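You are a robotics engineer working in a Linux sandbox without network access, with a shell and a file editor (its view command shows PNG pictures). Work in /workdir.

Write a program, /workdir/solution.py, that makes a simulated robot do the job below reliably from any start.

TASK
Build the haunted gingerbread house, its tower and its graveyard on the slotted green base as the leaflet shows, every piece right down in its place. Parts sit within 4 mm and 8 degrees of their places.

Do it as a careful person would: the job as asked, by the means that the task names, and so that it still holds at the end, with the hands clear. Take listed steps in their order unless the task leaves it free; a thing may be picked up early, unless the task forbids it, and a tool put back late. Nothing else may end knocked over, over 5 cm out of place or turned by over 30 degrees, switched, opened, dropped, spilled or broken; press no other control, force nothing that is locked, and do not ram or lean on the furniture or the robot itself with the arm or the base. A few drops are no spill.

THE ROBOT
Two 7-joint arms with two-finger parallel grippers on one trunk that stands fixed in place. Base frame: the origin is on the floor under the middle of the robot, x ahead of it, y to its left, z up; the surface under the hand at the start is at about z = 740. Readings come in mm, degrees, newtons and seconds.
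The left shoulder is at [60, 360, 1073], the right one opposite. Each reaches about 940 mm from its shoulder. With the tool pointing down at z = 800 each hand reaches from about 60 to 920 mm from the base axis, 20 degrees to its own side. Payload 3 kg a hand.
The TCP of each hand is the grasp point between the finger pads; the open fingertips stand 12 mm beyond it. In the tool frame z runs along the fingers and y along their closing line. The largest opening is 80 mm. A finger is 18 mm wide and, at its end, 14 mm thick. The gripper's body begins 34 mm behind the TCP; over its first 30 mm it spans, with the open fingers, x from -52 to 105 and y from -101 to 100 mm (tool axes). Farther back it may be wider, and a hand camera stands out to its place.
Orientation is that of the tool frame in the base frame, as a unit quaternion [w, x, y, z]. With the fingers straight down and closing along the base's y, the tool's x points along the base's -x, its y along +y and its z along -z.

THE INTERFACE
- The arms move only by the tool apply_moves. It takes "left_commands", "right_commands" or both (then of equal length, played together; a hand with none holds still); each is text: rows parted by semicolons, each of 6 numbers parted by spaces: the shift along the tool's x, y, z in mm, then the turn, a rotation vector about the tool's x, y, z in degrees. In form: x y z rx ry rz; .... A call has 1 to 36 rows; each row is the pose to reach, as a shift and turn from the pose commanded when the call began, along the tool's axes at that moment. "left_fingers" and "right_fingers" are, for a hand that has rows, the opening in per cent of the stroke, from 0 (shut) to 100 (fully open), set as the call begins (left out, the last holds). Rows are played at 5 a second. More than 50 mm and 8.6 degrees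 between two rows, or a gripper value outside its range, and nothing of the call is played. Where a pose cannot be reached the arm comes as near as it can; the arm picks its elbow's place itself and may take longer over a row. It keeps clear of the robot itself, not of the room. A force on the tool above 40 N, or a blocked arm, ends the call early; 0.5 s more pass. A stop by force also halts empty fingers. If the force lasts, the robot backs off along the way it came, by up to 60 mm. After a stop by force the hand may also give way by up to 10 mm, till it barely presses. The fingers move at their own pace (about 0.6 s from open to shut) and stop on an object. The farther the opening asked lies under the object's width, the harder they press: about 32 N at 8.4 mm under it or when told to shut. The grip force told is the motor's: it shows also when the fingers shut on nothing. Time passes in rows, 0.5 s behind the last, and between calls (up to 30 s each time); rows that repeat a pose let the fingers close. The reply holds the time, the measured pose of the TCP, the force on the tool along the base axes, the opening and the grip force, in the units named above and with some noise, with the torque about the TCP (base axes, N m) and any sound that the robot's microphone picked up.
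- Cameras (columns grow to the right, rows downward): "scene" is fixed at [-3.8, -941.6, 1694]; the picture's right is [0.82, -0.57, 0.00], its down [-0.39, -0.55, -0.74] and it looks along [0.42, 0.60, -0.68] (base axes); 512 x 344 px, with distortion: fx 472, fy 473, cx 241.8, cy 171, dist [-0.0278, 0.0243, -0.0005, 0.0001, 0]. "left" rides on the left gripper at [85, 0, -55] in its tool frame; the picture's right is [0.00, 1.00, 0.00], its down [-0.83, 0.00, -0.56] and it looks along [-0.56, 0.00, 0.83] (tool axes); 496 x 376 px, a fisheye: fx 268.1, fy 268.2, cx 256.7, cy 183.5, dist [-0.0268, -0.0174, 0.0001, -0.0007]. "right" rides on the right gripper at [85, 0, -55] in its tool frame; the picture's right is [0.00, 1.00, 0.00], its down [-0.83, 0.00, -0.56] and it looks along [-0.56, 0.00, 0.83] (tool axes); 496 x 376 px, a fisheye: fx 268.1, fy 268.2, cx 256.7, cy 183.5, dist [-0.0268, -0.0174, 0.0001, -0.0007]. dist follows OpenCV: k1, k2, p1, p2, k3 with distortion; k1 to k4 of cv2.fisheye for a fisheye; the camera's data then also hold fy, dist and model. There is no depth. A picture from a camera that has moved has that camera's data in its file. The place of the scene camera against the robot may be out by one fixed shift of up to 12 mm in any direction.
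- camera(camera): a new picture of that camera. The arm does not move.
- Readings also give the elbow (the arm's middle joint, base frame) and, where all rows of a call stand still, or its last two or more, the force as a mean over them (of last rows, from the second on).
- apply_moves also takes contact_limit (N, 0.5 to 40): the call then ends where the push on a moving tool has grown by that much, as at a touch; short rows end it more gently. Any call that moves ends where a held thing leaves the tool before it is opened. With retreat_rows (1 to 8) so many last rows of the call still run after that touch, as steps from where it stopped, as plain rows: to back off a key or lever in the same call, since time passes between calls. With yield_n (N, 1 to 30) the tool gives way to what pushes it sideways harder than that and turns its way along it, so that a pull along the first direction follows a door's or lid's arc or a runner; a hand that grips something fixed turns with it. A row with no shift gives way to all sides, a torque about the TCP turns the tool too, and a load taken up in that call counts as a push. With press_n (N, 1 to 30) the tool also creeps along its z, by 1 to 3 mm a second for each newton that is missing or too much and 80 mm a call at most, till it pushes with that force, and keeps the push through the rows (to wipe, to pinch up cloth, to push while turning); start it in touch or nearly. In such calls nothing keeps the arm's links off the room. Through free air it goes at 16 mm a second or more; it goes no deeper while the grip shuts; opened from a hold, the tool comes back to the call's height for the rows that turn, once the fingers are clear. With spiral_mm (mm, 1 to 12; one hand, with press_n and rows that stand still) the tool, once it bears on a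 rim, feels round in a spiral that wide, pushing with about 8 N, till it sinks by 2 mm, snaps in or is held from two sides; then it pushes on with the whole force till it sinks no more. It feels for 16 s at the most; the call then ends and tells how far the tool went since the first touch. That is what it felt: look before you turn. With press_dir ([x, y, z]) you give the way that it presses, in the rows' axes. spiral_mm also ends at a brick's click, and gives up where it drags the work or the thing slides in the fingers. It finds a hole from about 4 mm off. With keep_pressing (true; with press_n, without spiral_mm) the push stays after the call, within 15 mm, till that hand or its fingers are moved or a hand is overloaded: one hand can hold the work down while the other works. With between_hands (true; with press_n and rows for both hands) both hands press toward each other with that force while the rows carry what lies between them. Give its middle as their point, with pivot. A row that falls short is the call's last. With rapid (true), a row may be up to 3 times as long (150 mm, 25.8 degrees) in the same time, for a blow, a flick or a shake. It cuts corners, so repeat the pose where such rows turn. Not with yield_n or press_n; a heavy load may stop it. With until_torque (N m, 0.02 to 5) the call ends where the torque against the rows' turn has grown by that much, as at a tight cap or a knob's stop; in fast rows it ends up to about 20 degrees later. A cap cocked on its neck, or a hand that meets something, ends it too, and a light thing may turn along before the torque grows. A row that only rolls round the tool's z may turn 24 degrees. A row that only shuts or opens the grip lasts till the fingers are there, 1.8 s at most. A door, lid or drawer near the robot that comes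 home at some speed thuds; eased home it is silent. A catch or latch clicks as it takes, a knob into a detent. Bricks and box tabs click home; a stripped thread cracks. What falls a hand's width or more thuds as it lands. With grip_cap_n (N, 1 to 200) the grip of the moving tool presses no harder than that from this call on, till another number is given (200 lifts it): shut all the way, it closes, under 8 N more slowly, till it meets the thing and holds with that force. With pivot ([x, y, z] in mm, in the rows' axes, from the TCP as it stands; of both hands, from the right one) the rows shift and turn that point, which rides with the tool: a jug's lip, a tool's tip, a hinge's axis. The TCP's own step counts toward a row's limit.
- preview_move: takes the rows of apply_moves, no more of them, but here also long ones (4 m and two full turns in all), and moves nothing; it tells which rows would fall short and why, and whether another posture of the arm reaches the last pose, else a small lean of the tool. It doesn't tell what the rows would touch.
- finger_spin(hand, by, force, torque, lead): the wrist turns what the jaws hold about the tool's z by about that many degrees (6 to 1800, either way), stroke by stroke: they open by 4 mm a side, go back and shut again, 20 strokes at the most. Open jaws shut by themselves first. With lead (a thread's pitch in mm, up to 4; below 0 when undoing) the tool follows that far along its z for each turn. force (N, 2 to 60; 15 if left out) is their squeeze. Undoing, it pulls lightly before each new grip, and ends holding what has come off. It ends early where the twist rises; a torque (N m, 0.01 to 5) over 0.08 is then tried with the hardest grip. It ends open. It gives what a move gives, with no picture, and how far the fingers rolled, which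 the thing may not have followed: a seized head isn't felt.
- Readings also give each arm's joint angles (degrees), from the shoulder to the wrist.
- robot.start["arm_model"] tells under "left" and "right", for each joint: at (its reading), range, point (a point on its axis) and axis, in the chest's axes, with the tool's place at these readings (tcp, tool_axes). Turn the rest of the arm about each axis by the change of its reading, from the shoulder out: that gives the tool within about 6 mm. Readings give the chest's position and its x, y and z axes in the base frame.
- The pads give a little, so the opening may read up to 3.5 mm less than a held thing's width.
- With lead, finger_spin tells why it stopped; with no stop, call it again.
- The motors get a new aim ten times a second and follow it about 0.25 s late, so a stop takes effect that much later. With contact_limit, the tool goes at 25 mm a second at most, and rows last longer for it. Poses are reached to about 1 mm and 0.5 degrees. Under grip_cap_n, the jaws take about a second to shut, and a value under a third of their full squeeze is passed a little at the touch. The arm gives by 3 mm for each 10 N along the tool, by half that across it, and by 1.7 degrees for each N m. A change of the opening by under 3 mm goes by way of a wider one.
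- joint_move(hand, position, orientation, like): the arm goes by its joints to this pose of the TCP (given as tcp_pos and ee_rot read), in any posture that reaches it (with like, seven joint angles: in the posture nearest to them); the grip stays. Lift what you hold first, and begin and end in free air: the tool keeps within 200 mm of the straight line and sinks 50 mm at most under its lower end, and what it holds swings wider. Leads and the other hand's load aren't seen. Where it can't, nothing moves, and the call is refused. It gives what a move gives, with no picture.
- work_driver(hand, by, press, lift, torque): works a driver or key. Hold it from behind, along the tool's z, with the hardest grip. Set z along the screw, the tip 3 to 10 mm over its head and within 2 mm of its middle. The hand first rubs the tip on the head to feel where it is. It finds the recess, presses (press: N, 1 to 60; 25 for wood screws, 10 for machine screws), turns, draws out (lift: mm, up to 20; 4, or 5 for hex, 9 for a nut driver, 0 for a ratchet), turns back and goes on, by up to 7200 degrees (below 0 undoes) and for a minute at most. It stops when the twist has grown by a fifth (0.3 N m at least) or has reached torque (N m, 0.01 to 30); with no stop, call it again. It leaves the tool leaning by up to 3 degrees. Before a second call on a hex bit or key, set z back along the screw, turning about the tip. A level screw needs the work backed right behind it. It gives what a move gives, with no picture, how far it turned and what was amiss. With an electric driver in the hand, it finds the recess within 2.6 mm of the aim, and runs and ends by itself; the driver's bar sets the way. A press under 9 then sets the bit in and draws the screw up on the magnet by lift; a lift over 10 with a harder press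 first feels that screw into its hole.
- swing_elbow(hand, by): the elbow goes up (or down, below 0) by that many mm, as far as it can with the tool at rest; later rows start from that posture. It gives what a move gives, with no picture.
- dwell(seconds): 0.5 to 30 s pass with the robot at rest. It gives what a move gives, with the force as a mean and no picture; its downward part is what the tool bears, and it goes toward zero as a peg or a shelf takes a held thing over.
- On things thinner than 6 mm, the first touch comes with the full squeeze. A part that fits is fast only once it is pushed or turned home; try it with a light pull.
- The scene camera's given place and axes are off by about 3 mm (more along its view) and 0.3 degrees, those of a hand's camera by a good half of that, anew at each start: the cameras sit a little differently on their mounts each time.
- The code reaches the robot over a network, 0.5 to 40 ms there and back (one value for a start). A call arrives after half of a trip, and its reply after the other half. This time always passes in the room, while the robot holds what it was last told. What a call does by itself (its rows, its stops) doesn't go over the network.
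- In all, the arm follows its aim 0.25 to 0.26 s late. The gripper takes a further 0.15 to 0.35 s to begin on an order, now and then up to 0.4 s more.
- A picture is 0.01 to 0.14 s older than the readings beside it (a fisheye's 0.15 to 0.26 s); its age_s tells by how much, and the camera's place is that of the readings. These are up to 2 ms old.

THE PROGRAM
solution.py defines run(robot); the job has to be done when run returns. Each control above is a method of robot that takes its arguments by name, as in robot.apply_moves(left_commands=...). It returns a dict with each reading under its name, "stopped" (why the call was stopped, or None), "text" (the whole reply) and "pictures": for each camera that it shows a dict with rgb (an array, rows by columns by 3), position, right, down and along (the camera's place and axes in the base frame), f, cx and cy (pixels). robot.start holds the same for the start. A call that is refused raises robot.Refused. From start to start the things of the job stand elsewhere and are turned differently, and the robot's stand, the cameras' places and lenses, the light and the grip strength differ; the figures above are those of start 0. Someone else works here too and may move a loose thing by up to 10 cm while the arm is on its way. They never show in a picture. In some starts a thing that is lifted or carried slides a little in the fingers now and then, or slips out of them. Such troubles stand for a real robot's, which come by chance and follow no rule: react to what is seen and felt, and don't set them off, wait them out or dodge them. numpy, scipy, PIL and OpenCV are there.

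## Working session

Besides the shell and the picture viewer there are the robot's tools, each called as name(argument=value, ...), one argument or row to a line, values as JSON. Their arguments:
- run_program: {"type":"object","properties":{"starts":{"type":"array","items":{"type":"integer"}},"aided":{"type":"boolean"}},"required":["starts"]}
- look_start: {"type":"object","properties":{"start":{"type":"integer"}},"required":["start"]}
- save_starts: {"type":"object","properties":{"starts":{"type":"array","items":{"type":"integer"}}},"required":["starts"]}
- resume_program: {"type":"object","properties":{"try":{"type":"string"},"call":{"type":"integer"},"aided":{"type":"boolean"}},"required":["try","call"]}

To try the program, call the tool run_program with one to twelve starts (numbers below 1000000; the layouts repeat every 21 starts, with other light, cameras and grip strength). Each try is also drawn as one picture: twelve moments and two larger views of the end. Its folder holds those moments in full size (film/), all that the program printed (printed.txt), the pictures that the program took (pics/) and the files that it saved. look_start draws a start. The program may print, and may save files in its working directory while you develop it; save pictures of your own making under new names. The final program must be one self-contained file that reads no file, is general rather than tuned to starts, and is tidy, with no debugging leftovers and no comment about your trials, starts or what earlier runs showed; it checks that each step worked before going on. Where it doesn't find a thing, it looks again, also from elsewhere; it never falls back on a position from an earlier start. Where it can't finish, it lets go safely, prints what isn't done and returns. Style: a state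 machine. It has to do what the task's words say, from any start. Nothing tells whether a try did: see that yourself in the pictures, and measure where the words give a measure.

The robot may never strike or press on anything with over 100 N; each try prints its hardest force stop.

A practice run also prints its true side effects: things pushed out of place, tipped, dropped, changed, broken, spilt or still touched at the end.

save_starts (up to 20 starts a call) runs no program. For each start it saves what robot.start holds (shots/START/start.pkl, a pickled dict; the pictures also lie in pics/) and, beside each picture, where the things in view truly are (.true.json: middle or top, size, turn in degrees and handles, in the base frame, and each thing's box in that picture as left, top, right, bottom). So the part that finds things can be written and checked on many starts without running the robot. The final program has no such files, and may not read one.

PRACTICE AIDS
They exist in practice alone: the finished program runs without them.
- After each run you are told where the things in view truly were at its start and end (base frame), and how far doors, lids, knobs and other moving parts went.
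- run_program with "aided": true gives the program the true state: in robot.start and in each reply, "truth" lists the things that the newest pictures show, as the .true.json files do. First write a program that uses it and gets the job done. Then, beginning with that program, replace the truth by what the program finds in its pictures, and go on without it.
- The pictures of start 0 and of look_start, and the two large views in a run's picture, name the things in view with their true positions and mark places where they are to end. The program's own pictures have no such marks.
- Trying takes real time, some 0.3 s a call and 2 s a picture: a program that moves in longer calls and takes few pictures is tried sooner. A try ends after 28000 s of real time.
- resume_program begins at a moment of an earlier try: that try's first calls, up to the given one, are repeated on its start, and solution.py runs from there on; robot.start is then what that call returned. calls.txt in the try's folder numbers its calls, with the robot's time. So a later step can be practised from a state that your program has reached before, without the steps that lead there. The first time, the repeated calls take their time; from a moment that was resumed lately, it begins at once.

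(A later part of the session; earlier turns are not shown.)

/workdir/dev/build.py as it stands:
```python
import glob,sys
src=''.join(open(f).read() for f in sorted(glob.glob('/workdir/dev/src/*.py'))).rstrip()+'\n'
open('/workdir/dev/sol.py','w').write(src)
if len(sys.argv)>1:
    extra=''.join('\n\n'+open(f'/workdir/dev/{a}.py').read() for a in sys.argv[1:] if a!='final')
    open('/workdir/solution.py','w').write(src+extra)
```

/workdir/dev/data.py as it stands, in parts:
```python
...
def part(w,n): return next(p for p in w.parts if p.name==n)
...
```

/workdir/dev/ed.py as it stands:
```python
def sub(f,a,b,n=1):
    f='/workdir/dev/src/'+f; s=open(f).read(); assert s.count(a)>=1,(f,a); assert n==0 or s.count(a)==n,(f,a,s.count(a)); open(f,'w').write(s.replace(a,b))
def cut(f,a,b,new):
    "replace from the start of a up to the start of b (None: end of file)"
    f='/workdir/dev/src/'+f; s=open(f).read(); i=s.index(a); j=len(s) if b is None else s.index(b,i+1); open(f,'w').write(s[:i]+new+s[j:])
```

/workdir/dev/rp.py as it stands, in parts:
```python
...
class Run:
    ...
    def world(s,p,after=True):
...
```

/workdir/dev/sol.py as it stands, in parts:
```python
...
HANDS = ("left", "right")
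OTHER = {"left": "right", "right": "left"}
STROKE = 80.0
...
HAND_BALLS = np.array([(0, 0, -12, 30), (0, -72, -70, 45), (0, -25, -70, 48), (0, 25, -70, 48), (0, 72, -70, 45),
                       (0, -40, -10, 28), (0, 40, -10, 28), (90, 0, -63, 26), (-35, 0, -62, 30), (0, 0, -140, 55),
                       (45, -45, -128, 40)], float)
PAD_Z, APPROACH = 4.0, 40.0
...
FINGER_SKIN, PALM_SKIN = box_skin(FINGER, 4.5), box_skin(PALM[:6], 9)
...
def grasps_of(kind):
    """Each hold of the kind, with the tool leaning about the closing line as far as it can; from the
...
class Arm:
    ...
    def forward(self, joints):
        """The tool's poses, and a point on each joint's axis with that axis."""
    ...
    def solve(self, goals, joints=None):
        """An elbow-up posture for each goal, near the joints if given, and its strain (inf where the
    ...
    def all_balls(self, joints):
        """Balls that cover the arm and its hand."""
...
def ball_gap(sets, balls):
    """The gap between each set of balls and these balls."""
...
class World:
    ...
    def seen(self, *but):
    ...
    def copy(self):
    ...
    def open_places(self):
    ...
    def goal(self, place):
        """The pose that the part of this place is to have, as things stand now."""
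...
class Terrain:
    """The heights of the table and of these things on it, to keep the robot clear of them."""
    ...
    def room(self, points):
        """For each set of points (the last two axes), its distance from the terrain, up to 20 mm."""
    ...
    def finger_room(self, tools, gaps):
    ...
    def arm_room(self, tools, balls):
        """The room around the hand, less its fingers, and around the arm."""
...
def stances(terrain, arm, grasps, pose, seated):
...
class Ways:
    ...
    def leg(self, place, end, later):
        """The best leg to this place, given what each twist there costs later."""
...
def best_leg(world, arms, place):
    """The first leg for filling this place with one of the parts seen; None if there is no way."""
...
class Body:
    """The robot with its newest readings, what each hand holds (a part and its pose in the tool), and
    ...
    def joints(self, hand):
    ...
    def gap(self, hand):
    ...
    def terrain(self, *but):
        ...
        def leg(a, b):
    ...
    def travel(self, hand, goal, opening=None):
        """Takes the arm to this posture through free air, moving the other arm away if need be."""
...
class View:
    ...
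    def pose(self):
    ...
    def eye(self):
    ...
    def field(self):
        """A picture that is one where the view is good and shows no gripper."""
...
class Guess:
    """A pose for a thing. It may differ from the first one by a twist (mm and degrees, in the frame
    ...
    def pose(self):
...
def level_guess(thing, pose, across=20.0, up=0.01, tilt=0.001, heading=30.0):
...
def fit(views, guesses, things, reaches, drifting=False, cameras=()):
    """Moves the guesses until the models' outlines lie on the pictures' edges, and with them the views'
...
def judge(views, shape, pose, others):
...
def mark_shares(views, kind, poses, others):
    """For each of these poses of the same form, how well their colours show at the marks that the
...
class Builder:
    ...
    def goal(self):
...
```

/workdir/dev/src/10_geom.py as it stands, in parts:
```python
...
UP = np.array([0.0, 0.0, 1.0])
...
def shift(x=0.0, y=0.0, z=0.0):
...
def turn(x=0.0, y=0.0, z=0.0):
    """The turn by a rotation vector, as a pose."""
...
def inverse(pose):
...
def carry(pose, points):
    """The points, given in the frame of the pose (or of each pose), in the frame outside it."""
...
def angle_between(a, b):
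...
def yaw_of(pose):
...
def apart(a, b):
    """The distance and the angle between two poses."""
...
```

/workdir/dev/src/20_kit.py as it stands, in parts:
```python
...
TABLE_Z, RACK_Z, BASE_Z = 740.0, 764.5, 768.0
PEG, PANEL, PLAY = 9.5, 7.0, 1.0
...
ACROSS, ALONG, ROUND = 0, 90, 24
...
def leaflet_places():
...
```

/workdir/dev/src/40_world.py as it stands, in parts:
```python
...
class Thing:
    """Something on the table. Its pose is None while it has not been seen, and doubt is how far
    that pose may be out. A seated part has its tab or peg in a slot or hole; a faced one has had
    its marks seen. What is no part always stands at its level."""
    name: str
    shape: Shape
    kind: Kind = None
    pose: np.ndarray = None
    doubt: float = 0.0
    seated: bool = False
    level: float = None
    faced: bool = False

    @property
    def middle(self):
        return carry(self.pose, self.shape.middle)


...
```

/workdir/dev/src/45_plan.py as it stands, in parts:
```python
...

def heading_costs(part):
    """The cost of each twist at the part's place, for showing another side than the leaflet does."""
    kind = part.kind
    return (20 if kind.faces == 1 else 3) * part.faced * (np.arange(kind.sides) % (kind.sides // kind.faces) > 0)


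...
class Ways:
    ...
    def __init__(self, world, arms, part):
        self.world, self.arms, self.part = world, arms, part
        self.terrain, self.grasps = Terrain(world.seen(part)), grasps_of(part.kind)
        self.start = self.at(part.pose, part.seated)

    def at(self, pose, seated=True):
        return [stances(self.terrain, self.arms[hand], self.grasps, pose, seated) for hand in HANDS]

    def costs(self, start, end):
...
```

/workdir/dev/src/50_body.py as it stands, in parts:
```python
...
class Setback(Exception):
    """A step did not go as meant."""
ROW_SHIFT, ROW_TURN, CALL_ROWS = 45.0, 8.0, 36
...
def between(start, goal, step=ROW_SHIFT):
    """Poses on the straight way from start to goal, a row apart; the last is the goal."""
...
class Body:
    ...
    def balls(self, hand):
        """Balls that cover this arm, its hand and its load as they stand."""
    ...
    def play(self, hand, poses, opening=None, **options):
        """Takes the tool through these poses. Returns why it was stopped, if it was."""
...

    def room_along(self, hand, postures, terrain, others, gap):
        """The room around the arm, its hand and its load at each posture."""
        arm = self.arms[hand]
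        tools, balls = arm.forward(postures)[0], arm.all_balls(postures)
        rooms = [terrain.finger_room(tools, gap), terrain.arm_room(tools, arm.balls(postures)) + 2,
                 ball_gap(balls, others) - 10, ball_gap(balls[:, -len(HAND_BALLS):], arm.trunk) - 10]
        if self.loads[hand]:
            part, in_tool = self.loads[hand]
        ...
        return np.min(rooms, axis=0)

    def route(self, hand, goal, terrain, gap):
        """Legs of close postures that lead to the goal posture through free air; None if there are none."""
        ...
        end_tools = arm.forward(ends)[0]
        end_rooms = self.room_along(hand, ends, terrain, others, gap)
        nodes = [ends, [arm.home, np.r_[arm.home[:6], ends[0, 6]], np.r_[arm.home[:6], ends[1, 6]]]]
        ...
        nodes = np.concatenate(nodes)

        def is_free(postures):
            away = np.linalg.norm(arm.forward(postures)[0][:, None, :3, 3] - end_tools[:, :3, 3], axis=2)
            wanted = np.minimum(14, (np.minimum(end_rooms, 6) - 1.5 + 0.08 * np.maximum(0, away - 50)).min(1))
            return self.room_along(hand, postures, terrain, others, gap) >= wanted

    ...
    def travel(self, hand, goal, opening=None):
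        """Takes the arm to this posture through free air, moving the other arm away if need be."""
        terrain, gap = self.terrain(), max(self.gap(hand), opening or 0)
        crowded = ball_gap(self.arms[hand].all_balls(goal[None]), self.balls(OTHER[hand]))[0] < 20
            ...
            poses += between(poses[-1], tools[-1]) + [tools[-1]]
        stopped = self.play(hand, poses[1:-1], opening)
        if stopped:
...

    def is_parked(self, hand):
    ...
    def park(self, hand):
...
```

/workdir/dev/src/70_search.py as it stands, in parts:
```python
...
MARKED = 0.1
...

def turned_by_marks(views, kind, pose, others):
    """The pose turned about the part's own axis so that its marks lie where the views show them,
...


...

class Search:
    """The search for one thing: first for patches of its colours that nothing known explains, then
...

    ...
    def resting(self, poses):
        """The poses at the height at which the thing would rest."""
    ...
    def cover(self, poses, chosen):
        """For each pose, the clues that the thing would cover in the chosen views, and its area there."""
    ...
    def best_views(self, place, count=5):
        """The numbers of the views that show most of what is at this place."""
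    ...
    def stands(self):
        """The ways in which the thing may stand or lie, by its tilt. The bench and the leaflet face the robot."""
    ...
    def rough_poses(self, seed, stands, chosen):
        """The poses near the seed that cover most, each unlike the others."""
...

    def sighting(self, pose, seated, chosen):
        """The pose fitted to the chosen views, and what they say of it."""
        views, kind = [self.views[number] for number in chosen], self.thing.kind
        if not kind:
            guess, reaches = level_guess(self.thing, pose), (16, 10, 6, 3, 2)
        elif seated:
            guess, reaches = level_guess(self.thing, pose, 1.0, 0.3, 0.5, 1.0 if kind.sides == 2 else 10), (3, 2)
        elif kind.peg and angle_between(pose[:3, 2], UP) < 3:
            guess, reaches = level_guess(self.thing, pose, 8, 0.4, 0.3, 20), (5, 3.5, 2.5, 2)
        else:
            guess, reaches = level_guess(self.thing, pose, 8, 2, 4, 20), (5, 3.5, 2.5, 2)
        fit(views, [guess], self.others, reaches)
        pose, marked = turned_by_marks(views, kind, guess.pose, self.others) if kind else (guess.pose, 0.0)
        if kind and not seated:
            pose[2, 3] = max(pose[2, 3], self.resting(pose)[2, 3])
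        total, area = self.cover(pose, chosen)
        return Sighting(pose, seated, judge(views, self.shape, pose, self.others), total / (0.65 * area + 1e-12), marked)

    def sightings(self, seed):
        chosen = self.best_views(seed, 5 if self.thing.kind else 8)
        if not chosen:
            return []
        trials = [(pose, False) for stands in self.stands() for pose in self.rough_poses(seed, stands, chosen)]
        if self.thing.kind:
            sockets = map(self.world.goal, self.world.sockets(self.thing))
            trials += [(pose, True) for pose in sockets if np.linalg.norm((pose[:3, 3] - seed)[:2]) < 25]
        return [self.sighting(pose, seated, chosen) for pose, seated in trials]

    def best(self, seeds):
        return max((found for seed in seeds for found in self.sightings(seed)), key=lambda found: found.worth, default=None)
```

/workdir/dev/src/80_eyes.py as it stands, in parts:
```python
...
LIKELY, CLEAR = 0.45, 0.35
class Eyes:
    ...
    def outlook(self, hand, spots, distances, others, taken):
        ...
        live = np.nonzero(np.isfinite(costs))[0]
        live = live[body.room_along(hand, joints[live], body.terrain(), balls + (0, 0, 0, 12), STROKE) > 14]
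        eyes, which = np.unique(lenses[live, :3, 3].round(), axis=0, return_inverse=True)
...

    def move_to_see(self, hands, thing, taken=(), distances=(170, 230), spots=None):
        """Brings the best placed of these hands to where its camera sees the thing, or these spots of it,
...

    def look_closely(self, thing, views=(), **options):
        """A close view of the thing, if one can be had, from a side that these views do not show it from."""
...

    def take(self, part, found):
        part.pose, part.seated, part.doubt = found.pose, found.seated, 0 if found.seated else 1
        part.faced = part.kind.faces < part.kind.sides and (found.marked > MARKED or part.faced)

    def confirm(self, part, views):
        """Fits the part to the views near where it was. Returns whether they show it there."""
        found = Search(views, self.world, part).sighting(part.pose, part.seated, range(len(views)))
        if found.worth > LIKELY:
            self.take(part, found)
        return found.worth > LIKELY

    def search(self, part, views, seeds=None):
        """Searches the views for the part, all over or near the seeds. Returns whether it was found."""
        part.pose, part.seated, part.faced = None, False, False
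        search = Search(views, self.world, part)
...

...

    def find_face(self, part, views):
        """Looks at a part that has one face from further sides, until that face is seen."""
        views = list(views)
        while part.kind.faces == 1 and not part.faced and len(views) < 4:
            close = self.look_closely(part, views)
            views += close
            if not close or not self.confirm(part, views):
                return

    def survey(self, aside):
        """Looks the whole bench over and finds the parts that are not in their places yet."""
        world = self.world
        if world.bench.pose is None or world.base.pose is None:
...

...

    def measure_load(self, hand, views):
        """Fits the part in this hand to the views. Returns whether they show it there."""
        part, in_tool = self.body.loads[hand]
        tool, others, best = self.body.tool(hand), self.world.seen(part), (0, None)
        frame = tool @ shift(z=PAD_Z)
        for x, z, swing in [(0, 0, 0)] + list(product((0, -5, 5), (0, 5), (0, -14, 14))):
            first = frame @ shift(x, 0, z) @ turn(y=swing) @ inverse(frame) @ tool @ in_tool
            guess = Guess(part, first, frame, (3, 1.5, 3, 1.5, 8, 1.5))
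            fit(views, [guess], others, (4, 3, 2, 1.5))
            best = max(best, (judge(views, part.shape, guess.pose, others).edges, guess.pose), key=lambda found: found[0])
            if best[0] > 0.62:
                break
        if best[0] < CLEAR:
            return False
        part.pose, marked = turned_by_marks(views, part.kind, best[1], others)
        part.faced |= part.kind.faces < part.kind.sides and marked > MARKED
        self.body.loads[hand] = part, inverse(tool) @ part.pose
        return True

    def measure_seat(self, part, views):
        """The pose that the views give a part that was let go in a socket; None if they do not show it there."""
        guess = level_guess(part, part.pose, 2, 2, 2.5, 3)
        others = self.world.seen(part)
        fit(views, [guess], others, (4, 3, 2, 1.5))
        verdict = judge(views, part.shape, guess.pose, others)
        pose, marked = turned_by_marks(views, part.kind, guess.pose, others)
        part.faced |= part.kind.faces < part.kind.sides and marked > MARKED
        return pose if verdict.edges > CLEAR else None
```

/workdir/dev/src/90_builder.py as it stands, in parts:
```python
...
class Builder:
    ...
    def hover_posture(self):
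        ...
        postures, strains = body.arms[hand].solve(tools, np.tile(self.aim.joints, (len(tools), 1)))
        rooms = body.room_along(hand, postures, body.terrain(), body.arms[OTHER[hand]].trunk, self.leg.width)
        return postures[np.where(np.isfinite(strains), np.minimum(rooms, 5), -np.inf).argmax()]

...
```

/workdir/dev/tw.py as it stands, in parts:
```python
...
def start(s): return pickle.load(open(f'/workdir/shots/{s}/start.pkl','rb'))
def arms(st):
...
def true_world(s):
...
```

```bash
cd /workdir/dev; export OMP_NUM_THREADS=1; cat > rt.py <<'E'
from rp import *
def body_at(R,p,w,s):
    class Rb: pass
    rb=Rb(); rb.start=dict(start(s%21)); b=Body(rb,w)
    for h,(g,T) in zip(HANDS,R.V[p-1][1]):
        q=Rotation.from_matrix(T[:3,:3]).as_quat(); b.reading[h+'_ee_rot']=[q[3],*q[:3]]; b.reading[h+'_tcp_pos']=T[:3,3]; b.reading[h+'_finger_gap']=g
        b.reading[h+'_joint angles']=b.arms[h].solve(T[None])[0][0]
    return b
if __name__=='__main__':
    R=Run(70); w=R.world(40); b=body_at(R,40,w,70); leg=best_leg(w,b.arms,w.open_places()[0]); h=leg.hand
    hover=leg.part.pose@leg.grasp@shift(z=-APPROACH); goal=b.arms[h].solve(hover[None],leg.joints[None])[0][0]
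    P=[]; b.play=lambda hand,poses,o=None: P.extend(poses); b.travel(h,goal,leg.opening)
    T=b.terrain(); print(leg.opening,b.gap(h),b.joints(h).round(),goal.round())
    for i,t in enumerate(P): print(i+1,t[:3,3].round(),'lean %.0f'%angle_between(t[:3,2],-UP),'yaw %.0f'%yaw_of(t),[T.finger_room(t[None],g)[0].round() for g in (80,50,25)],T.room(carry(t,PALM_SKIN)).round())
E
python rt.py
```

```text
25.0 79.8 [ 17.  28.  -7. 115. -20.  25.  58.] [  7.  33.  -0.  98.  -0.  48. -83.]
1 [705. 258. 879.] lean 17 yaw -157 [np.float64(20.0), np.float64(14.0), np.float64(10.0)] 20.0
2 [707. 260. 879.] lean 17 yaw -163 [np.float64(20.0), np.float64(14.0), np.float64(10.0)] 20.0
3 [709. 262. 880.] lean 16 yaw -169 [np.float64(20.0), np.float64(10.0), np.float64(7.0)] 20.0
4 [711. 263. 880.] lean 15 yaw -175 [np.float64(18.0), np.float64(10.0), np.float64(5.0)] 20.0
5 [713. 265. 881.] lean 14 yaw 179 [np.float64(19.0), np.float64(10.0), np.float64(4.0)] 20.0
6 [714. 266. 881.] lean 14 yaw 173 [np.float64(20.0), np.float64(10.0), np.float64(5.0)] 20.0
7 [716. 268. 882.] lean 13 yaw 167 [np.float64(20.0), np.float64(11.0), np.float64(5.0)] 20.0
8 [717. 269. 882.] lean 12 yaw 161 [np.float64(20.0), np.float64(11.0), np.float64(5.0)] 20.0
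9 [719. 270. 883.] lean 11 yaw 155 [np.float64(20.0), np.float64(10.0), np.float64(5.0)] 20.0
10 [720. 271. 884.] lean 10 yaw 149 [np.float64(20.0), np.float64(11.0), np.float64(6.0)] 20.0
11 [721. 272. 884.] lean 9 yaw 143 [np.float64(20.0), np.float64(12.0), np.float64(6.0)] 20.0
12 [722. 272. 885.] lean 8 yaw 137 [np.float64(20.0), np.float64(14.0), np.float64(6.0)] 20.0
13 [723. 273. 886.] lean 7 yaw 131 [np.float64(20.0), np.float64(14.0), np.float64(7.0)] 20.0
14 [724. 273. 887.] lean 6 yaw 125 [np.float64(20.0), np.float64(14.0), np.float64(7.0)] 20.0
15 [725. 274. 888.] lean 5 yaw 118 [np.float64(20.0), np.float64(14.0), np.float64(8.0)] 20.0
16 [726. 274. 889.] lean 4 yaw 112 [np.float64(20.0), np.float64(14.0), np.float64(8.0)] 20.0
17 [727. 274. 890.] lean 3 yaw 106 [np.float64(20.0), np.float64(14.0), np.float64(8.0)] 20.0
18 [728. 274. 891.] lean 2 yaw 100 [np.float64(20.0), np.float64(14.0), np.float64(9.0)] 20.0
19 [729. 273. 892.] lean 1 yaw 93 [np.float64(20.0), np.float64(20.0), np.float64(11.0)] 20.0
20 [729. 273. 892.] lean 0 yaw 90 [np.float64(20.0), np.float64(20.0), np.float64(11.0)] 20.0
```

```bash
cd /workdir/dev; export OMP_NUM_THREADS=1; python - <<'E'
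from ed import *
# travel: all gaps on the way, wider margins, slower rows near things
sub('50_body.py','''    def room_along(self, hand, postures, terrain, others, gap):
        """The room around the arm, its hand and its load at each posture."""''','''    def room_along(self, hand, postures, terrain, others, gaps):
        """The room around the arm, its load and its hand, with each of these gaps, at each posture."""''')
sub('50_body.py','''        rooms = [terrain.finger_room(tools, gap), terrain.arm_room(tools, arm.balls(postures)) + 2,
                 ball_gap(balls, others) - 10, ball_gap(balls[:, -len(HAND_BALLS):], arm.trunk) - 10]
''','''        rooms = [terrain.arm_room(tools, arm.balls(postures)) + 2, ball_gap(balls, others) - 10,
                 ball_gap(balls[:, -len(HAND_BALLS):], arm.trunk) - 10, *(terrain.finger_room(tools, gap) for gap in gaps)]
''')
sub('50_body.py','def route(self, hand, goal, terrain, gap):','def route(self, hand, goal, terrain, gaps):')
sub('50_body.py','end_rooms = self.room_along(hand, ends, terrain, others, gap)','end_rooms = self.room_along(hand, ends, terrain, others, gaps)')
sub('50_body.py','''(np.minimum(end_rooms, 6) - 1.5 + 0.08 * np.maximum(0, away - 50)).min(1))
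            return self.room_along(hand, postures, terrain, others, gap) >= wanted''','''(np.minimum(end_rooms, 10) - 1.5 + 0.08 * np.maximum(0, away - 40)).min(1))
            return self.room_along(hand, postures, terrain, others, gaps) >= wanted''')
cut('50_body.py','''        terrain, gap = self.terrain(), max(''','''        stopped = self.play(hand, poses[1:-1]''','''        terrain, gaps = self.terrain(), np.unique(np.linspace(self.gap(hand), opening or self.gap(hand), 3).round())
        crowded = ball_gap(self.arms[hand].all_balls(goal[None]), self.balls(OTHER[hand]))[0] < 20
        legs = None if crowded else self.route(hand, goal, terrain, gaps)
        if legs is None and not self.is_parked(OTHER[hand]) and goal is not self.arms[hand].home:
            self.park(OTHER[hand])
            legs = self.route(hand, goal, terrain, gaps)
        if legs is None:
            raise Setback(f"no free way for the {hand} arm")
        poses = [self.tool(hand)]
        for leg in legs:
            tools = self.arms[hand].forward(leg)[0]
            paces = np.clip(self.room_along(hand, leg, terrain, self.balls(OTHER[hand]), gaps) / 18, 0.4, 1)
            for tool, beyond, pace in zip(tools, tools[1:], paces[1:]):
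                distance, angle = apart(poses[-1], beyond)
                if distance > pace * ROW_SHIFT or angle > pace * ROW_TURN:
                    poses += between(poses[-1], tool)
            poses += between(poses[-1], tools[-1]) + [tools[-1]]
''')
sub('80_eyes.py','balls + (0, 0, 0, 12), STROKE) > 14]','balls + (0, 0, 0, 12), (STROKE, 40)) > 14]')
sub('90_builder.py','.trunk, self.leg.width)','.trunk, [self.leg.width])')
E
cat p1.py p2.py why.py | head -70; python - <<'E'
from tw import *
for s in range(21):
    w=true_world(s); b=inverse(w.bench.pose)@w.base.pose
    print(s,w.bench.pose[:2,3],b[:2,3].round(),'yaw on bench %.0f'%yaw_of(b))
E
```

```text
from data import *
from copy import deepcopy
def cp(w): return deepcopy(w,{id(f):f for t in [w.base,w.bench,w.leaflet]+w.parts for f in (t.shape,t.kind)})
def putcosts(w,A,pose):
    w=cp(w); w.base.pose=pose; out=[]
    for p in w.parts: p.pose=None
    for pl,p in zip(w.places,w.parts):
        T=Terrain(w.seen()); g=w.goal(pl)
        out.append(min(stances(T,A[h],grasps_of(p.kind),g,True).put_cost.min() for h in HANDS))
        p.pose=g; pl.part=p
    return out
for s in map(int,sys.argv[1:]):
    w=World(); M,P=pickle.load(open(f'/tmp/w{s if s>42 else 63}.pkl','rb'))
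    for t,(p,se) in zip([w.base,w.bench,w.leaflet]+w.parts,P): t.pose,t.seated=p,se
    A=arms(start(s%21)); t0=time.time()
    c=putcosts(w,A,w.base.pose); print(s%21,'now',' '.join('%.1f'%x for x in c),'%.1fs'%(time.time()-t0), 'leaflet',carry(inverse(w.bench.pose),w.leaflet.pose[:3,3]).round(),round(yaw_of(w.leaflet.pose)))
    if max(c)>4.5:
        for yaw in (yaw_of(w.base.pose),-90):
            for y in (0,-30,-60):
                pose=shift(*carry(w.bench.pose,np.array([0,y,BASE_Z-RACK_Z])))@turn(z=yaw)
                print('   ',round(yaw),y,' '.join('%.1f'%x for x in putcosts(w,A,pose)))
from data import *
def world(s):
    w=World(); M,P=pickle.load(open(f'/tmp/w{s+42 if s else 63}.pkl','rb'))
    for t,(p,se) in zip([w.base,w.bench,w.leaflet]+w.parts,P): t.pose,t.seated=p,se; t.doubt=t.doubt or (0 if se or not t.kind else 1); t.faced=True
    for p in w.parts:
        if not p.seated: p.pose=w.laid_down(p.shape,p.pose)
    return w
def do(w,leg):
    p=leg.part; p.pose=w.goal(leg.place)@p.kind.twist(leg.twist); p.seated=leg.place.socket; p.doubt=0
    return f"{p.name[:4]}:{leg.hand[0]}{leg.cost:.0f}"
if __name__=='__main__':
  for s in map(int,sys.argv[1:]):
    w=world(s); A=arms(start(s)); t0=time.time(); out=[]
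    g=better_base_pose(w,A); out.append('%.0fs'%(time.time()-t0))
    if g is not None:
        path=base_path(w,g); sw=swept_parts(w,path)
        T=Terrain([w.bench,w.leaflet])
        out.append(f"BASE {carry(inverse(w.bench.pose),g[:3,3]).round()} n{len(path)} room {T.room(carry(np.array(path),BASE_RIM)).min()} swept {[p.name for p in sw]} {time.time()-t0:.0f}s")
        for p in sw:
            l=leg_aside(w,A,p); out.append('early '+(do(w,l) if l else 'NONE'))
        w.put_ground(w.base,g)
    for p in shut_in(w,A):
        l=leg_aside(w,A,p); out.append('shut '+(do(w,l) if l else 'NONE'))
    out.append('%.0fs'%(time.time()-t0))
    for pl in w.places:
        for n in range(4):
            l=best_leg(w,A,pl)
            if l is None: out.append('**NONE '+pl.kind); p=w.spare_parts(pl.kind)[0]; p.pose=w.goal(pl); pl.part=p; break
            r=do(w,l)
            if l.place is pl and heading_costs(l.part)[l.twist]<10:
                pl.part=l.part
                if l.cost>3 or n: out.append(r+('(head)' if heading_costs(l.part)[l.twist] else ''))
                break
            out.append(r+'>'+(l.place.on if l.place.socket else 'lie%.0f'%angle_between(l.place.pose[:3,2],UP)))
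    print(s,f'{time.time()-t0:.0f}s',' '.join(out),flush=True)
from p2 import *
def why(terrain,arm,grasps,pose,seated):
    tools, sides = (pose @ grasps.tools).reshape(-1, 4, 4), len(grasps.tools)
    widths = np.tile(grasps.widths, sides); lean = angle_between(tools[:, :3, 2], -UP)
    slant = np.degrees(np.arcsin(np.abs(tools[:, 2, 1]).clip(0, 1)))
    live=(lean<86)&((slant<30)|seated); o=[live.sum()]
    j,st=arm.solve(tools); live&=np.isfinite(st); o.append(live.sum())
    live&=np.isfinite(arm.solve(shift(z=APPROACH)@tools,j)[1]); o.append(live.sum())
    b=arm.balls(j); under=(b[:, :, None, :3] + b[:, :, None, 3:] * UNDERSIDE).reshape(len(b),-1,3)
    R=np.array([terrain.room(carry(tools,PALM_SKIN))-3.5,terrain.room(carry(tools,WRIST_SKIN))-7,terrain.room(under)-5,terrain.finger_room(tools,widths+7)]).T
    print('  counts',[int(x) for x in o])
    for i in np.nonzero(live)[0][np.argsort(-R[live].min(1))][:4]: print('     lean %.0f slant %.0f strain %.1f palm/wrist/arm/finger'%(lean[i],slant[i],st[i]),R[i].round(1))
if __name__=='__main__':
 for a in sys.argv[1:]:
0 [630. -92.] [0. 0.] yaw on bench 0
1 [580.  58.] [0. 0.] yaw on bench 0
2 [630. -42.] [0. 0.] yaw on bench 0
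3 [780. -92.] [-45.  20.] yaw on bench 93
4 [730. -42.] [0. 0.] yaw on bench 0
5 [630.  58.] [0. 0.] yaw on bench 0
6 [630. 108.] [0. 0.] yaw on bench 0
7 [630.  58.] [0. 0.] yaw on bench 0
8 [680.   8.] [0. 0.] yaw on bench 0
9 [730. -42.] [0. 0.] yaw on bench 0
10 [580.  58.] [0. 0.] yaw on bench 0
11 [580.  58.] [0. 0.] yaw on bench 0
12 [630.   8.] [ 2. 28.] yaw on bench 168
13 [680. -92.] [-34. -38.] yaw on bench -83
14 [630.  58.] [0. 0.] yaw on bench 0
15 [680. -92.] [0. 0.] yaw on bench 0
16 [730.  58.] [-53.  56.] yaw on bench 91
17 [630.  58.] [0. 0.] yaw on bench 0
18 [680. -92.] [11. 41.] yaw on bench -1
19 [730. -42.] [ -8. -20.] yaw on bench 74
20 [730. -42.] [0. 0.] yaw on bench 0
```

```bash
cd /workdir/dev; export OMP_NUM_THREADS=1; python build.py; cat > p1.py <<'E'
from p2 import *
def putcosts(w,A,pose):
    w=w.copy(); w.base.pose=pose; out=[]
    for p in w.parts: p.pose=None
    for pl,p in zip(w.places,w.parts):
        T=Terrain(w.seen()); g=w.goal(pl)
        out.append(min(stances(T,A[h],grasps_of(p.kind),g,True).put_cost.min() for h in HANDS))
        p.pose=g; pl.part=p
    return ' '.join('%4.1f'%x for x in out)
if __name__=='__main__':
  print(' '*17+' '.join(p.kind[:4] for p in leaflet_places()))
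  for s in map(int,sys.argv[1:]):
    w=world(s); A=arms(start(s)); b=inverse(w.bench.pose)@w.base.pose
    print(s,'leaflet',carry(inverse(w.bench.pose),w.leaflet.pose[:3,3]).round(),round(yaw_of(w.leaflet.pose)),{p.name:carry(inverse(w.bench.pose),p.middle)[:2].round().tolist() for p in w.parts if not p.seated})
    for x,y,yaw in [(b[0,3],b[1,3],yaw_of(b))]+[(0,y,a) for a in (90,70,52) for y in (-20,-70)]+[(0,0,0),(0,-60,0)]:
        print('%4.0f %4.0f %4.0f  '%(x,y,yaw),putcosts(w,A,w.bench.pose@shift(x,y,BASE_Z-RACK_Z)@turn(z=yaw)),flush=True)
E
(python p1.py 3 > /tmp/o3 &  python p1.py 16 19 > /tmp/o16; wait); cat /tmp/o3 /tmp/o16
```

```text
                 side side wind door roof wide slim spir chim pump ghos tree grav grav grav fenc fenc
3 leaflet [-87. 255. -24.] -89 {'roof': [423.0, 37.0], 'wide drum': [143.0, 159.0], 'slim drum': [427.0, -64.0], 'spire': [154.0, 73.0], 'chimney': [117.0, -11.0], 'pumpkin': [88.0, -181.0], 'ghost': [418.0, -137.0]}
 -45   19   93    0.0  0.2  0.0  0.0  0.1  inf  2.2  1.5  0.0  1.4  0.4  0.0  inf  inf  inf  0.4  inf
   0  -20   90    0.0  0.0  0.0  0.0  0.0  inf  0.2  0.7  0.0  1.4  0.4  0.0  0.5  inf  inf  0.4  0.7
   0  -70   90    0.0  0.0  0.0  0.0  0.0  0.3  0.1  0.6  0.0  1.5  0.4  0.0  0.5  inf  inf  0.4  0.4
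   0  -20   70    0.0  0.0  0.0  0.0  0.0  inf  0.2  0.7  0.0  1.7  0.4  0.0  0.7  inf  inf  0.4  0.4
   0  -70   70    0.0  0.0  0.0  0.0  0.0  0.3  0.1  0.6  0.0  1.4  0.5  0.0  0.6  3.3  4.1  0.5  0.4
   0  -20   52    0.0  0.0  0.1  0.0  0.0  4.2  0.1  0.6  0.0  1.5  0.4  0.0  0.8  3.0  3.8  0.4  0.4
   0  -70   52    0.0  0.0  0.0  0.0  0.0  0.2  0.0  0.6  0.0  1.4  0.4  0.0  0.8  3.0  0.5  0.6  0.4
   0    0    0    0.1  0.0  1.9  0.0  0.0  0.1  0.1  0.2  0.0  1.4  0.4  1.3  0.5  3.4  0.3  0.4  0.4
   0  -60    0    0.0  0.0  0.0  0.0  0.0  0.1  0.0  0.6  0.0  1.6  0.4  0.0  0.5  3.4  0.3  0.4  0.4
                 side side wind door roof wide slim spir chim pump ghos tree grav grav grav fenc fenc
16 leaflet [ 49. 228. -24.] -93 {'roof': [306.0, 138.0], 'wide drum': [188.0, 86.0], 'slim drum': [126.0, 39.0], 'spire': [235.0, -157.0], 'chimney': [443.0, -62.0], 'pumpkin': [107.0, -58.0], 'ghost': [422.0, -132.0]}
 -52   55   91    0.0  0.0  0.0  0.0  0.0  inf  0.1  0.6  0.0  1.4  0.5  0.0  inf  inf  inf  0.4  inf
   0  -20   90    0.0  0.0  0.0  0.0  0.0  0.2  0.0  0.6  0.0  1.4  0.5  0.0  0.5  inf  inf  0.4  0.6
   0  -70   90    0.0  0.0  0.0  0.0  0.0  0.1  0.0  0.6  0.0  1.3  0.5  0.0  0.5  inf  inf  0.4  0.4
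   0  -20   70    0.0  0.0  0.0  0.0  0.0  0.3  0.1  0.6  0.0  1.3  0.6  0.0  0.5  5.2  inf  0.4  0.4
   0  -70   70    0.0  0.0  0.0  0.0  0.0  0.2  0.0  0.6  0.0  1.3  0.6  0.0  0.5  3.0  3.9  0.5  0.4
   0  -20   52    0.0  0.0  0.0  0.0  0.0  0.9  0.1  0.6  0.0  1.4  0.4  0.0  0.5  3.0  3.2  0.4  0.4
   0  -70   52    0.0  0.0  0.0  0.0  0.0  0.2  0.0  0.6  0.0  1.4  0.5  0.0  0.5  3.0  0.3  0.5  0.4
   0    0    0    0.0  0.0  0.0  0.0  0.0  0.1  0.1  0.6  0.0  1.8  0.4  0.0  0.8  3.0  0.3  0.4  0.4
   0  -60    0    0.0  0.0  0.0  0.0  0.0  0.1  0.0  0.6  0.0  1.8  0.4  0.0  0.8  3.0  0.2  0.4  0.4
19 leaflet [115. 248. -24.] -92 {'roof': [280.0, 127.0], 'wide drum': [436.0, 41.0], 'slim drum': [255.0, -189.0], 'spire': [426.0, -39.0], 'chimney': [147.0, 117.0]}
  -9  -20   74    0.0  0.0  0.0  0.0  0.0  inf  0.1  0.1  0.0  1.4  0.5  0.0  0.6  4.2  inf  0.4  0.4
   0  -20   90    0.0  0.0  0.0  0.0  0.0  inf  0.1  0.6  0.0  1.4  0.4  0.0  0.5  inf  inf  0.4  0.4
   0  -70   90    0.0  0.0  0.0  0.0  0.0  0.2  0.0  0.6  0.0  1.4  0.6  0.0  0.5  4.4  inf  0.4  0.4
   0  -20   70    0.0  0.0  0.0  0.0  0.0  4.2  0.1  0.6  0.0  1.4  0.7  0.0  0.8  3.7  inf  0.5  0.4
   0  -70   70    0.0  0.0  0.0  0.0  0.0  0.1  0.0  0.6  0.0  1.3  0.7  0.0  0.8  3.0  1.1  0.6  0.4
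   0  -20   52    0.0  0.0  0.0  0.0  0.0  0.6  0.1  0.6  0.0  1.4  0.6  0.0  0.8  3.0  1.0  0.5  0.4
   0  -70   52    0.0  0.0  0.0  0.0  0.0  0.1  0.0  0.6  0.0  1.4  0.6  0.0  0.5  3.0  0.3  0.6  0.4
   0    0    0    0.0  0.0  0.2  0.0  0.0  0.1  0.0  0.6  0.0  2.0  0.4  0.0  0.6  3.4  0.3  0.4  0.4
   0  -60    0    0.0  0.0  0.0  0.0  0.0  0.1  0.0  0.6  0.0  2.1  0.4  0.0  0.8  3.0  0.3  0.4  0.4
```

```bash
cd /workdir/dev; export OMP_NUM_THREADS=1; python - <<'E'
from ed import *
sub('40_world.py','''A seated part has its tab or peg in a slot or hole; a faced one has had
    its marks seen. What is no part always stands at its level."""''','''A seated part has its tab or peg in a slot or hole; faced is how
    clearly its marks have been seen. What is no part always stands at its level."""''')
sub('40_world.py','    faced: bool = False\n','    faced: float = 0.0\n    misgrips: list = field(default_factory=list)\n')
sub('40_world.py','''What is no part always stands at its level."""''','''What is no part always stands at its level. Misgrips are the
    tool's poses at which it could not be picked up."""''')
sub('45_plan.py','* part.faced * (np','* (part.faced > FACED) * (np')
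sub('45_plan.py','''def heading_costs(part):''','''FACED, WELL_FACED = 0.35, 1.2


def heading_costs(part):''')
sub('45_plan.py','''        self.start = self.at(part.pose, part.seated)
''','''        self.start = self.at(part.pose, part.seated)
        for here, tool in product(self.start, part.misgrips):
            alike = (np.linalg.norm(here.tools[..., :3, 3] - tool[:3, 3], axis=-1) < 9) & (np.abs(here.tools[..., :3, 1] @ tool[:3, 1]) > 0.9)
            here.pick_cost += 1.5 * (alike & (here.tools[..., :3, 2] @ tool[:3, 2] > 0.9))
''')
cut('70_search.py','def turned_by_marks','class Search:','''def read_marks(views, kind, pose, others):
    """The turn about the part's own axis that best lays its marks where the views show them, how much
    of them then shows, and what share that is of those in sight."""
    if kind.marks is None:
        return np.eye(4), 0.0, 0.0
    angles = np.arange(-180 / kind.faces, 180 / kind.faces, 1.5) if kind.faces < kind.sides else np.zeros(1)
    shown, seen = mark_shares(views, kind, pose @ np.array([turn(z=angle) for angle in angles]), others)
    best = np.argmax(shown - 1e-4 * np.abs(angles))
    share = shown[best] / (seen[best] + 0.5)
    return turn(z=angles[best]), shown[best] * (share > MARKED), share


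def seatings(kind, pose):
    """The poses that a part may have in the socket for this pose: upright or, if it is a panel, leaning."""
    upright = shift(*pose[:3, 3]) @ turn(z=yaw_of(pose))
    return [upright @ turn(x=lean) for lean in ((0, -7, 7) if kind.sides == 2 and kind.peg else (0,))]


@dataclass
class Sighting:
    """A pose with what the views say of it: their verdict, how well the part's colours fill it, and what
    read_marks tells."""
    pose: np.ndarray
    seated: bool
    verdict: Verdict
    fill: float
    spin: np.ndarray = None
    faced: float = 0.0
    marked: float = 0.0

    @property
    def worth(self):
        worth = self.verdict.edges + 0.4 * (self.fill - self.verdict.around) + 0.5 * self.marked
        worth += 0.08 * (self.seated and self.pose[2, 2] > 0.998)
        return worth * self.verdict.seen / (self.verdict.seen + 50)


''')
cut('70_search.py','    def sighting(self','    def best(self','''    def sighting(self, pose, seated, chosen):
        """The pose fitted to the chosen views, and what they say of it."""
        views, kind = [self.views[number] for number in chosen], self.thing.kind
        turning = 0.001 if kind and kind.sides == ROUND else 1
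        if not kind:
            guess, reaches = level_guess(self.thing, pose), (16, 10, 6, 3, 2)
        elif seated:
            guess, reaches = Guess(self.thing, pose, pose, (0.8, 0.8, 0.3, 1, 0.5, 30 * turning / kind.shape.radius)), (3, 2, 1.5)
        elif kind.peg and angle_between(pose[:3, 2], UP) < 3:
            guess, reaches = level_guess(self.thing, pose, 8, 0.4, 0.3, 20 * turning), (5, 3.5, 2.5, 2)
        else:
            guess, reaches = level_guess(self.thing, pose, 8, 2, 4, 20), (5, 3.5, 2.5, 2)
        fit(views, [guess], self.others, reaches)
        pose = guess.pose
        total, area = self.cover(pose, chosen)
        found = Sighting(pose, seated, judge(views, self.shape, pose, self.others), total / (0.65 * area + 1e-12))
        if kind:
            found.spin, found.faced, found.marked = read_marks(views, kind, pose, self.others)
        if kind and not seated:
            sunk = max(0, self.resting(pose)[2, 3] - pose[2, 3])
            found.pose, found.verdict.edges = shift(z=sunk) @ pose, found.verdict.edges - 0.05 * max(0, sunk - 2)
        return found

    def sightings(self, seed):
        chosen = self.best_views(seed, 5 if self.thing.kind else 8)
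        if not chosen:
            return []
        trials = [(pose, False) for stands in self.stands() for pose in self.rough_poses(seed, stands, chosen)]
        if self.thing.kind:
            sockets = [pose for pose in map(self.world.goal, self.world.sockets(self.thing))
                       if np.linalg.norm((pose[:3, 3] - seed)[:2]) < 25]
            trials += [(pose, True) for socket in sockets for pose in seatings(self.thing.kind, socket)]
        return [self.sighting(pose, seated, chosen) for pose, seated in trials]

    def near(self, poses, seated):
        """The best of the sightings that begin at these poses."""
        return max((self.sighting(pose, seated, range(len(self.views))) for pose in poses), key=lambda found: found.worth)

''')
cut('80_eyes.py','    def take(self','    def search(self','''    def take(self, part, found):
        """Notes a sighting. The heading that marks gave before stays, unless this sighting shows them as well."""
        part.pose, part.seated, part.doubt = found.pose, found.seated, 0 if found.seated else 1
        if found.faced >= min(part.faced, WELL_FACED):
            part.pose, part.faced = found.pose @ found.spin, found.faced

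    def confirm(self, part, views):
        """Fits the part to the views near where it was. Returns whether they show it there."""
        found = Search(views, self.world, part).near(seatings(part.kind, part.pose) if part.seated else [part.pose], part.seated)
        if found.worth > LIKELY:
            self.take(part, found)
        return found.worth > LIKELY

''')
sub('80_eyes.py','part.pose, part.seated, part.faced = None, False, False','part.pose, part.seated, part.faced = None, False, 0.0')
cut('80_eyes.py','    def find_face(self','    def survey(self','''    def find_face(self, part, views):
        """Looks at a part that has one face from where that face may be, until it is seen well."""
        views = list(views)
        for _ in range(4):
            if part.kind.faces > 1 or part.faced > WELL_FACED:
                return
            close = self.look_closely(part, views[-1:] * (not part.faced), spots=part.kind.marks)
            views, part.faced = views + close, 0.0
            if not close or not self.confirm(part, views):
                return

''')
sub('80_eyes.py','distances=(170, 230), spots=None','distances=(170, 240, 330), spots=None')
cut('80_eyes.py','    def measure_load(self',None,'''    def measure_load(self, hand, views):
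        """Fits the part in this hand to the views. Returns whether they show it there."""
        part, in_tool = self.body.loads[hand]
        tool, others, best = self.body.tool(hand), self.world.seen(part), (0, None)
        frame, cocking = tool @ shift(z=PAD_Z), 0.25 if self.body.gap(hand) < 10 else 1.2
        for x, z, swing in product((0, -5, 5), (0, 5), (0, -12, 12)):
            first = frame @ shift(x, 0, z) @ turn(y=swing) @ inverse(frame) @ tool @ in_tool
            loose = 1 if x or z or swing else 0.4
            guess = Guess(part, first, frame, (3 * loose, 0.6, 3 * loose, cocking, 8 * loose, cocking))
            fit(views, [guess], others, (4, 3, 2, 1.5))
            edges = judge(views, part.shape, guess.pose, others).edges - 0.1 * (loose - 0.4)
            best = max(best, (edges, guess.pose), key=lambda found: found[0])
            if best[0] > 0.75:
                break
        if best[0] < CLEAR:
            return False
        part.pose = best[1]
        spin, faced, _ = read_marks(views, part.kind, part.pose, others)
        if part.kind.faces > 1 and faced > min(part.faced, WELL_FACED):
            part.pose, part.faced = part.pose @ spin, faced
        self.body.loads[hand] = part, inverse(tool) @ part.pose
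        return True

    def measure_seat(self, part, goal, views):
        """Fits a part that should be seated at the goal, from further sides if these views do not show it
        sitting right. Returns whether it does sit right, or None if it is not to be seen there."""
        views = list(views)
        for more in (True, True, False):
            search = Search(views, self.world, part)
            found = search.near(seatings(part.kind, goal), True)
            raised = search.near([shift(z=rise) @ goal for rise in (5, PEG)], True)
            found = raised if raised.worth > found.worth + 0.1 else found
            right = np.linalg.norm(carry(found.pose, part.shape.middle) - carry(goal, part.shape.middle)) < 3
            right &= angle_between(found.pose[:3, 2], UP) < 4
            close = [] if (right and found.worth > 0.6) or not more else self.look_closely(part, views[-2:])
            if not close:
                break
            views += close
        if found.worth < LIKELY:
            return None
        self.take(part, found)
        return right
''')
E
grep -n "turned_by_marks\|faced" src/*.py | grep -v "^src/70\|^src/80"
```

```text
src/40_world.py:8:    that pose may be out. A seated part has its tab or peg in a slot or hole; faced is how
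src/40_world.py:18:    faced: float = 0.0
src/45_plan.py:22:    return (20 if kind.faces == 1 else 3) * (part.faced > FACED) * (np.arange(kind.sides) % (kind.sides // kind.faces) > 0)
src/90_builder.py:233:        return not part.faced or self.misses["face"] > 3 or apart(part.pose, self.world.goal(place))[1] < 6
```

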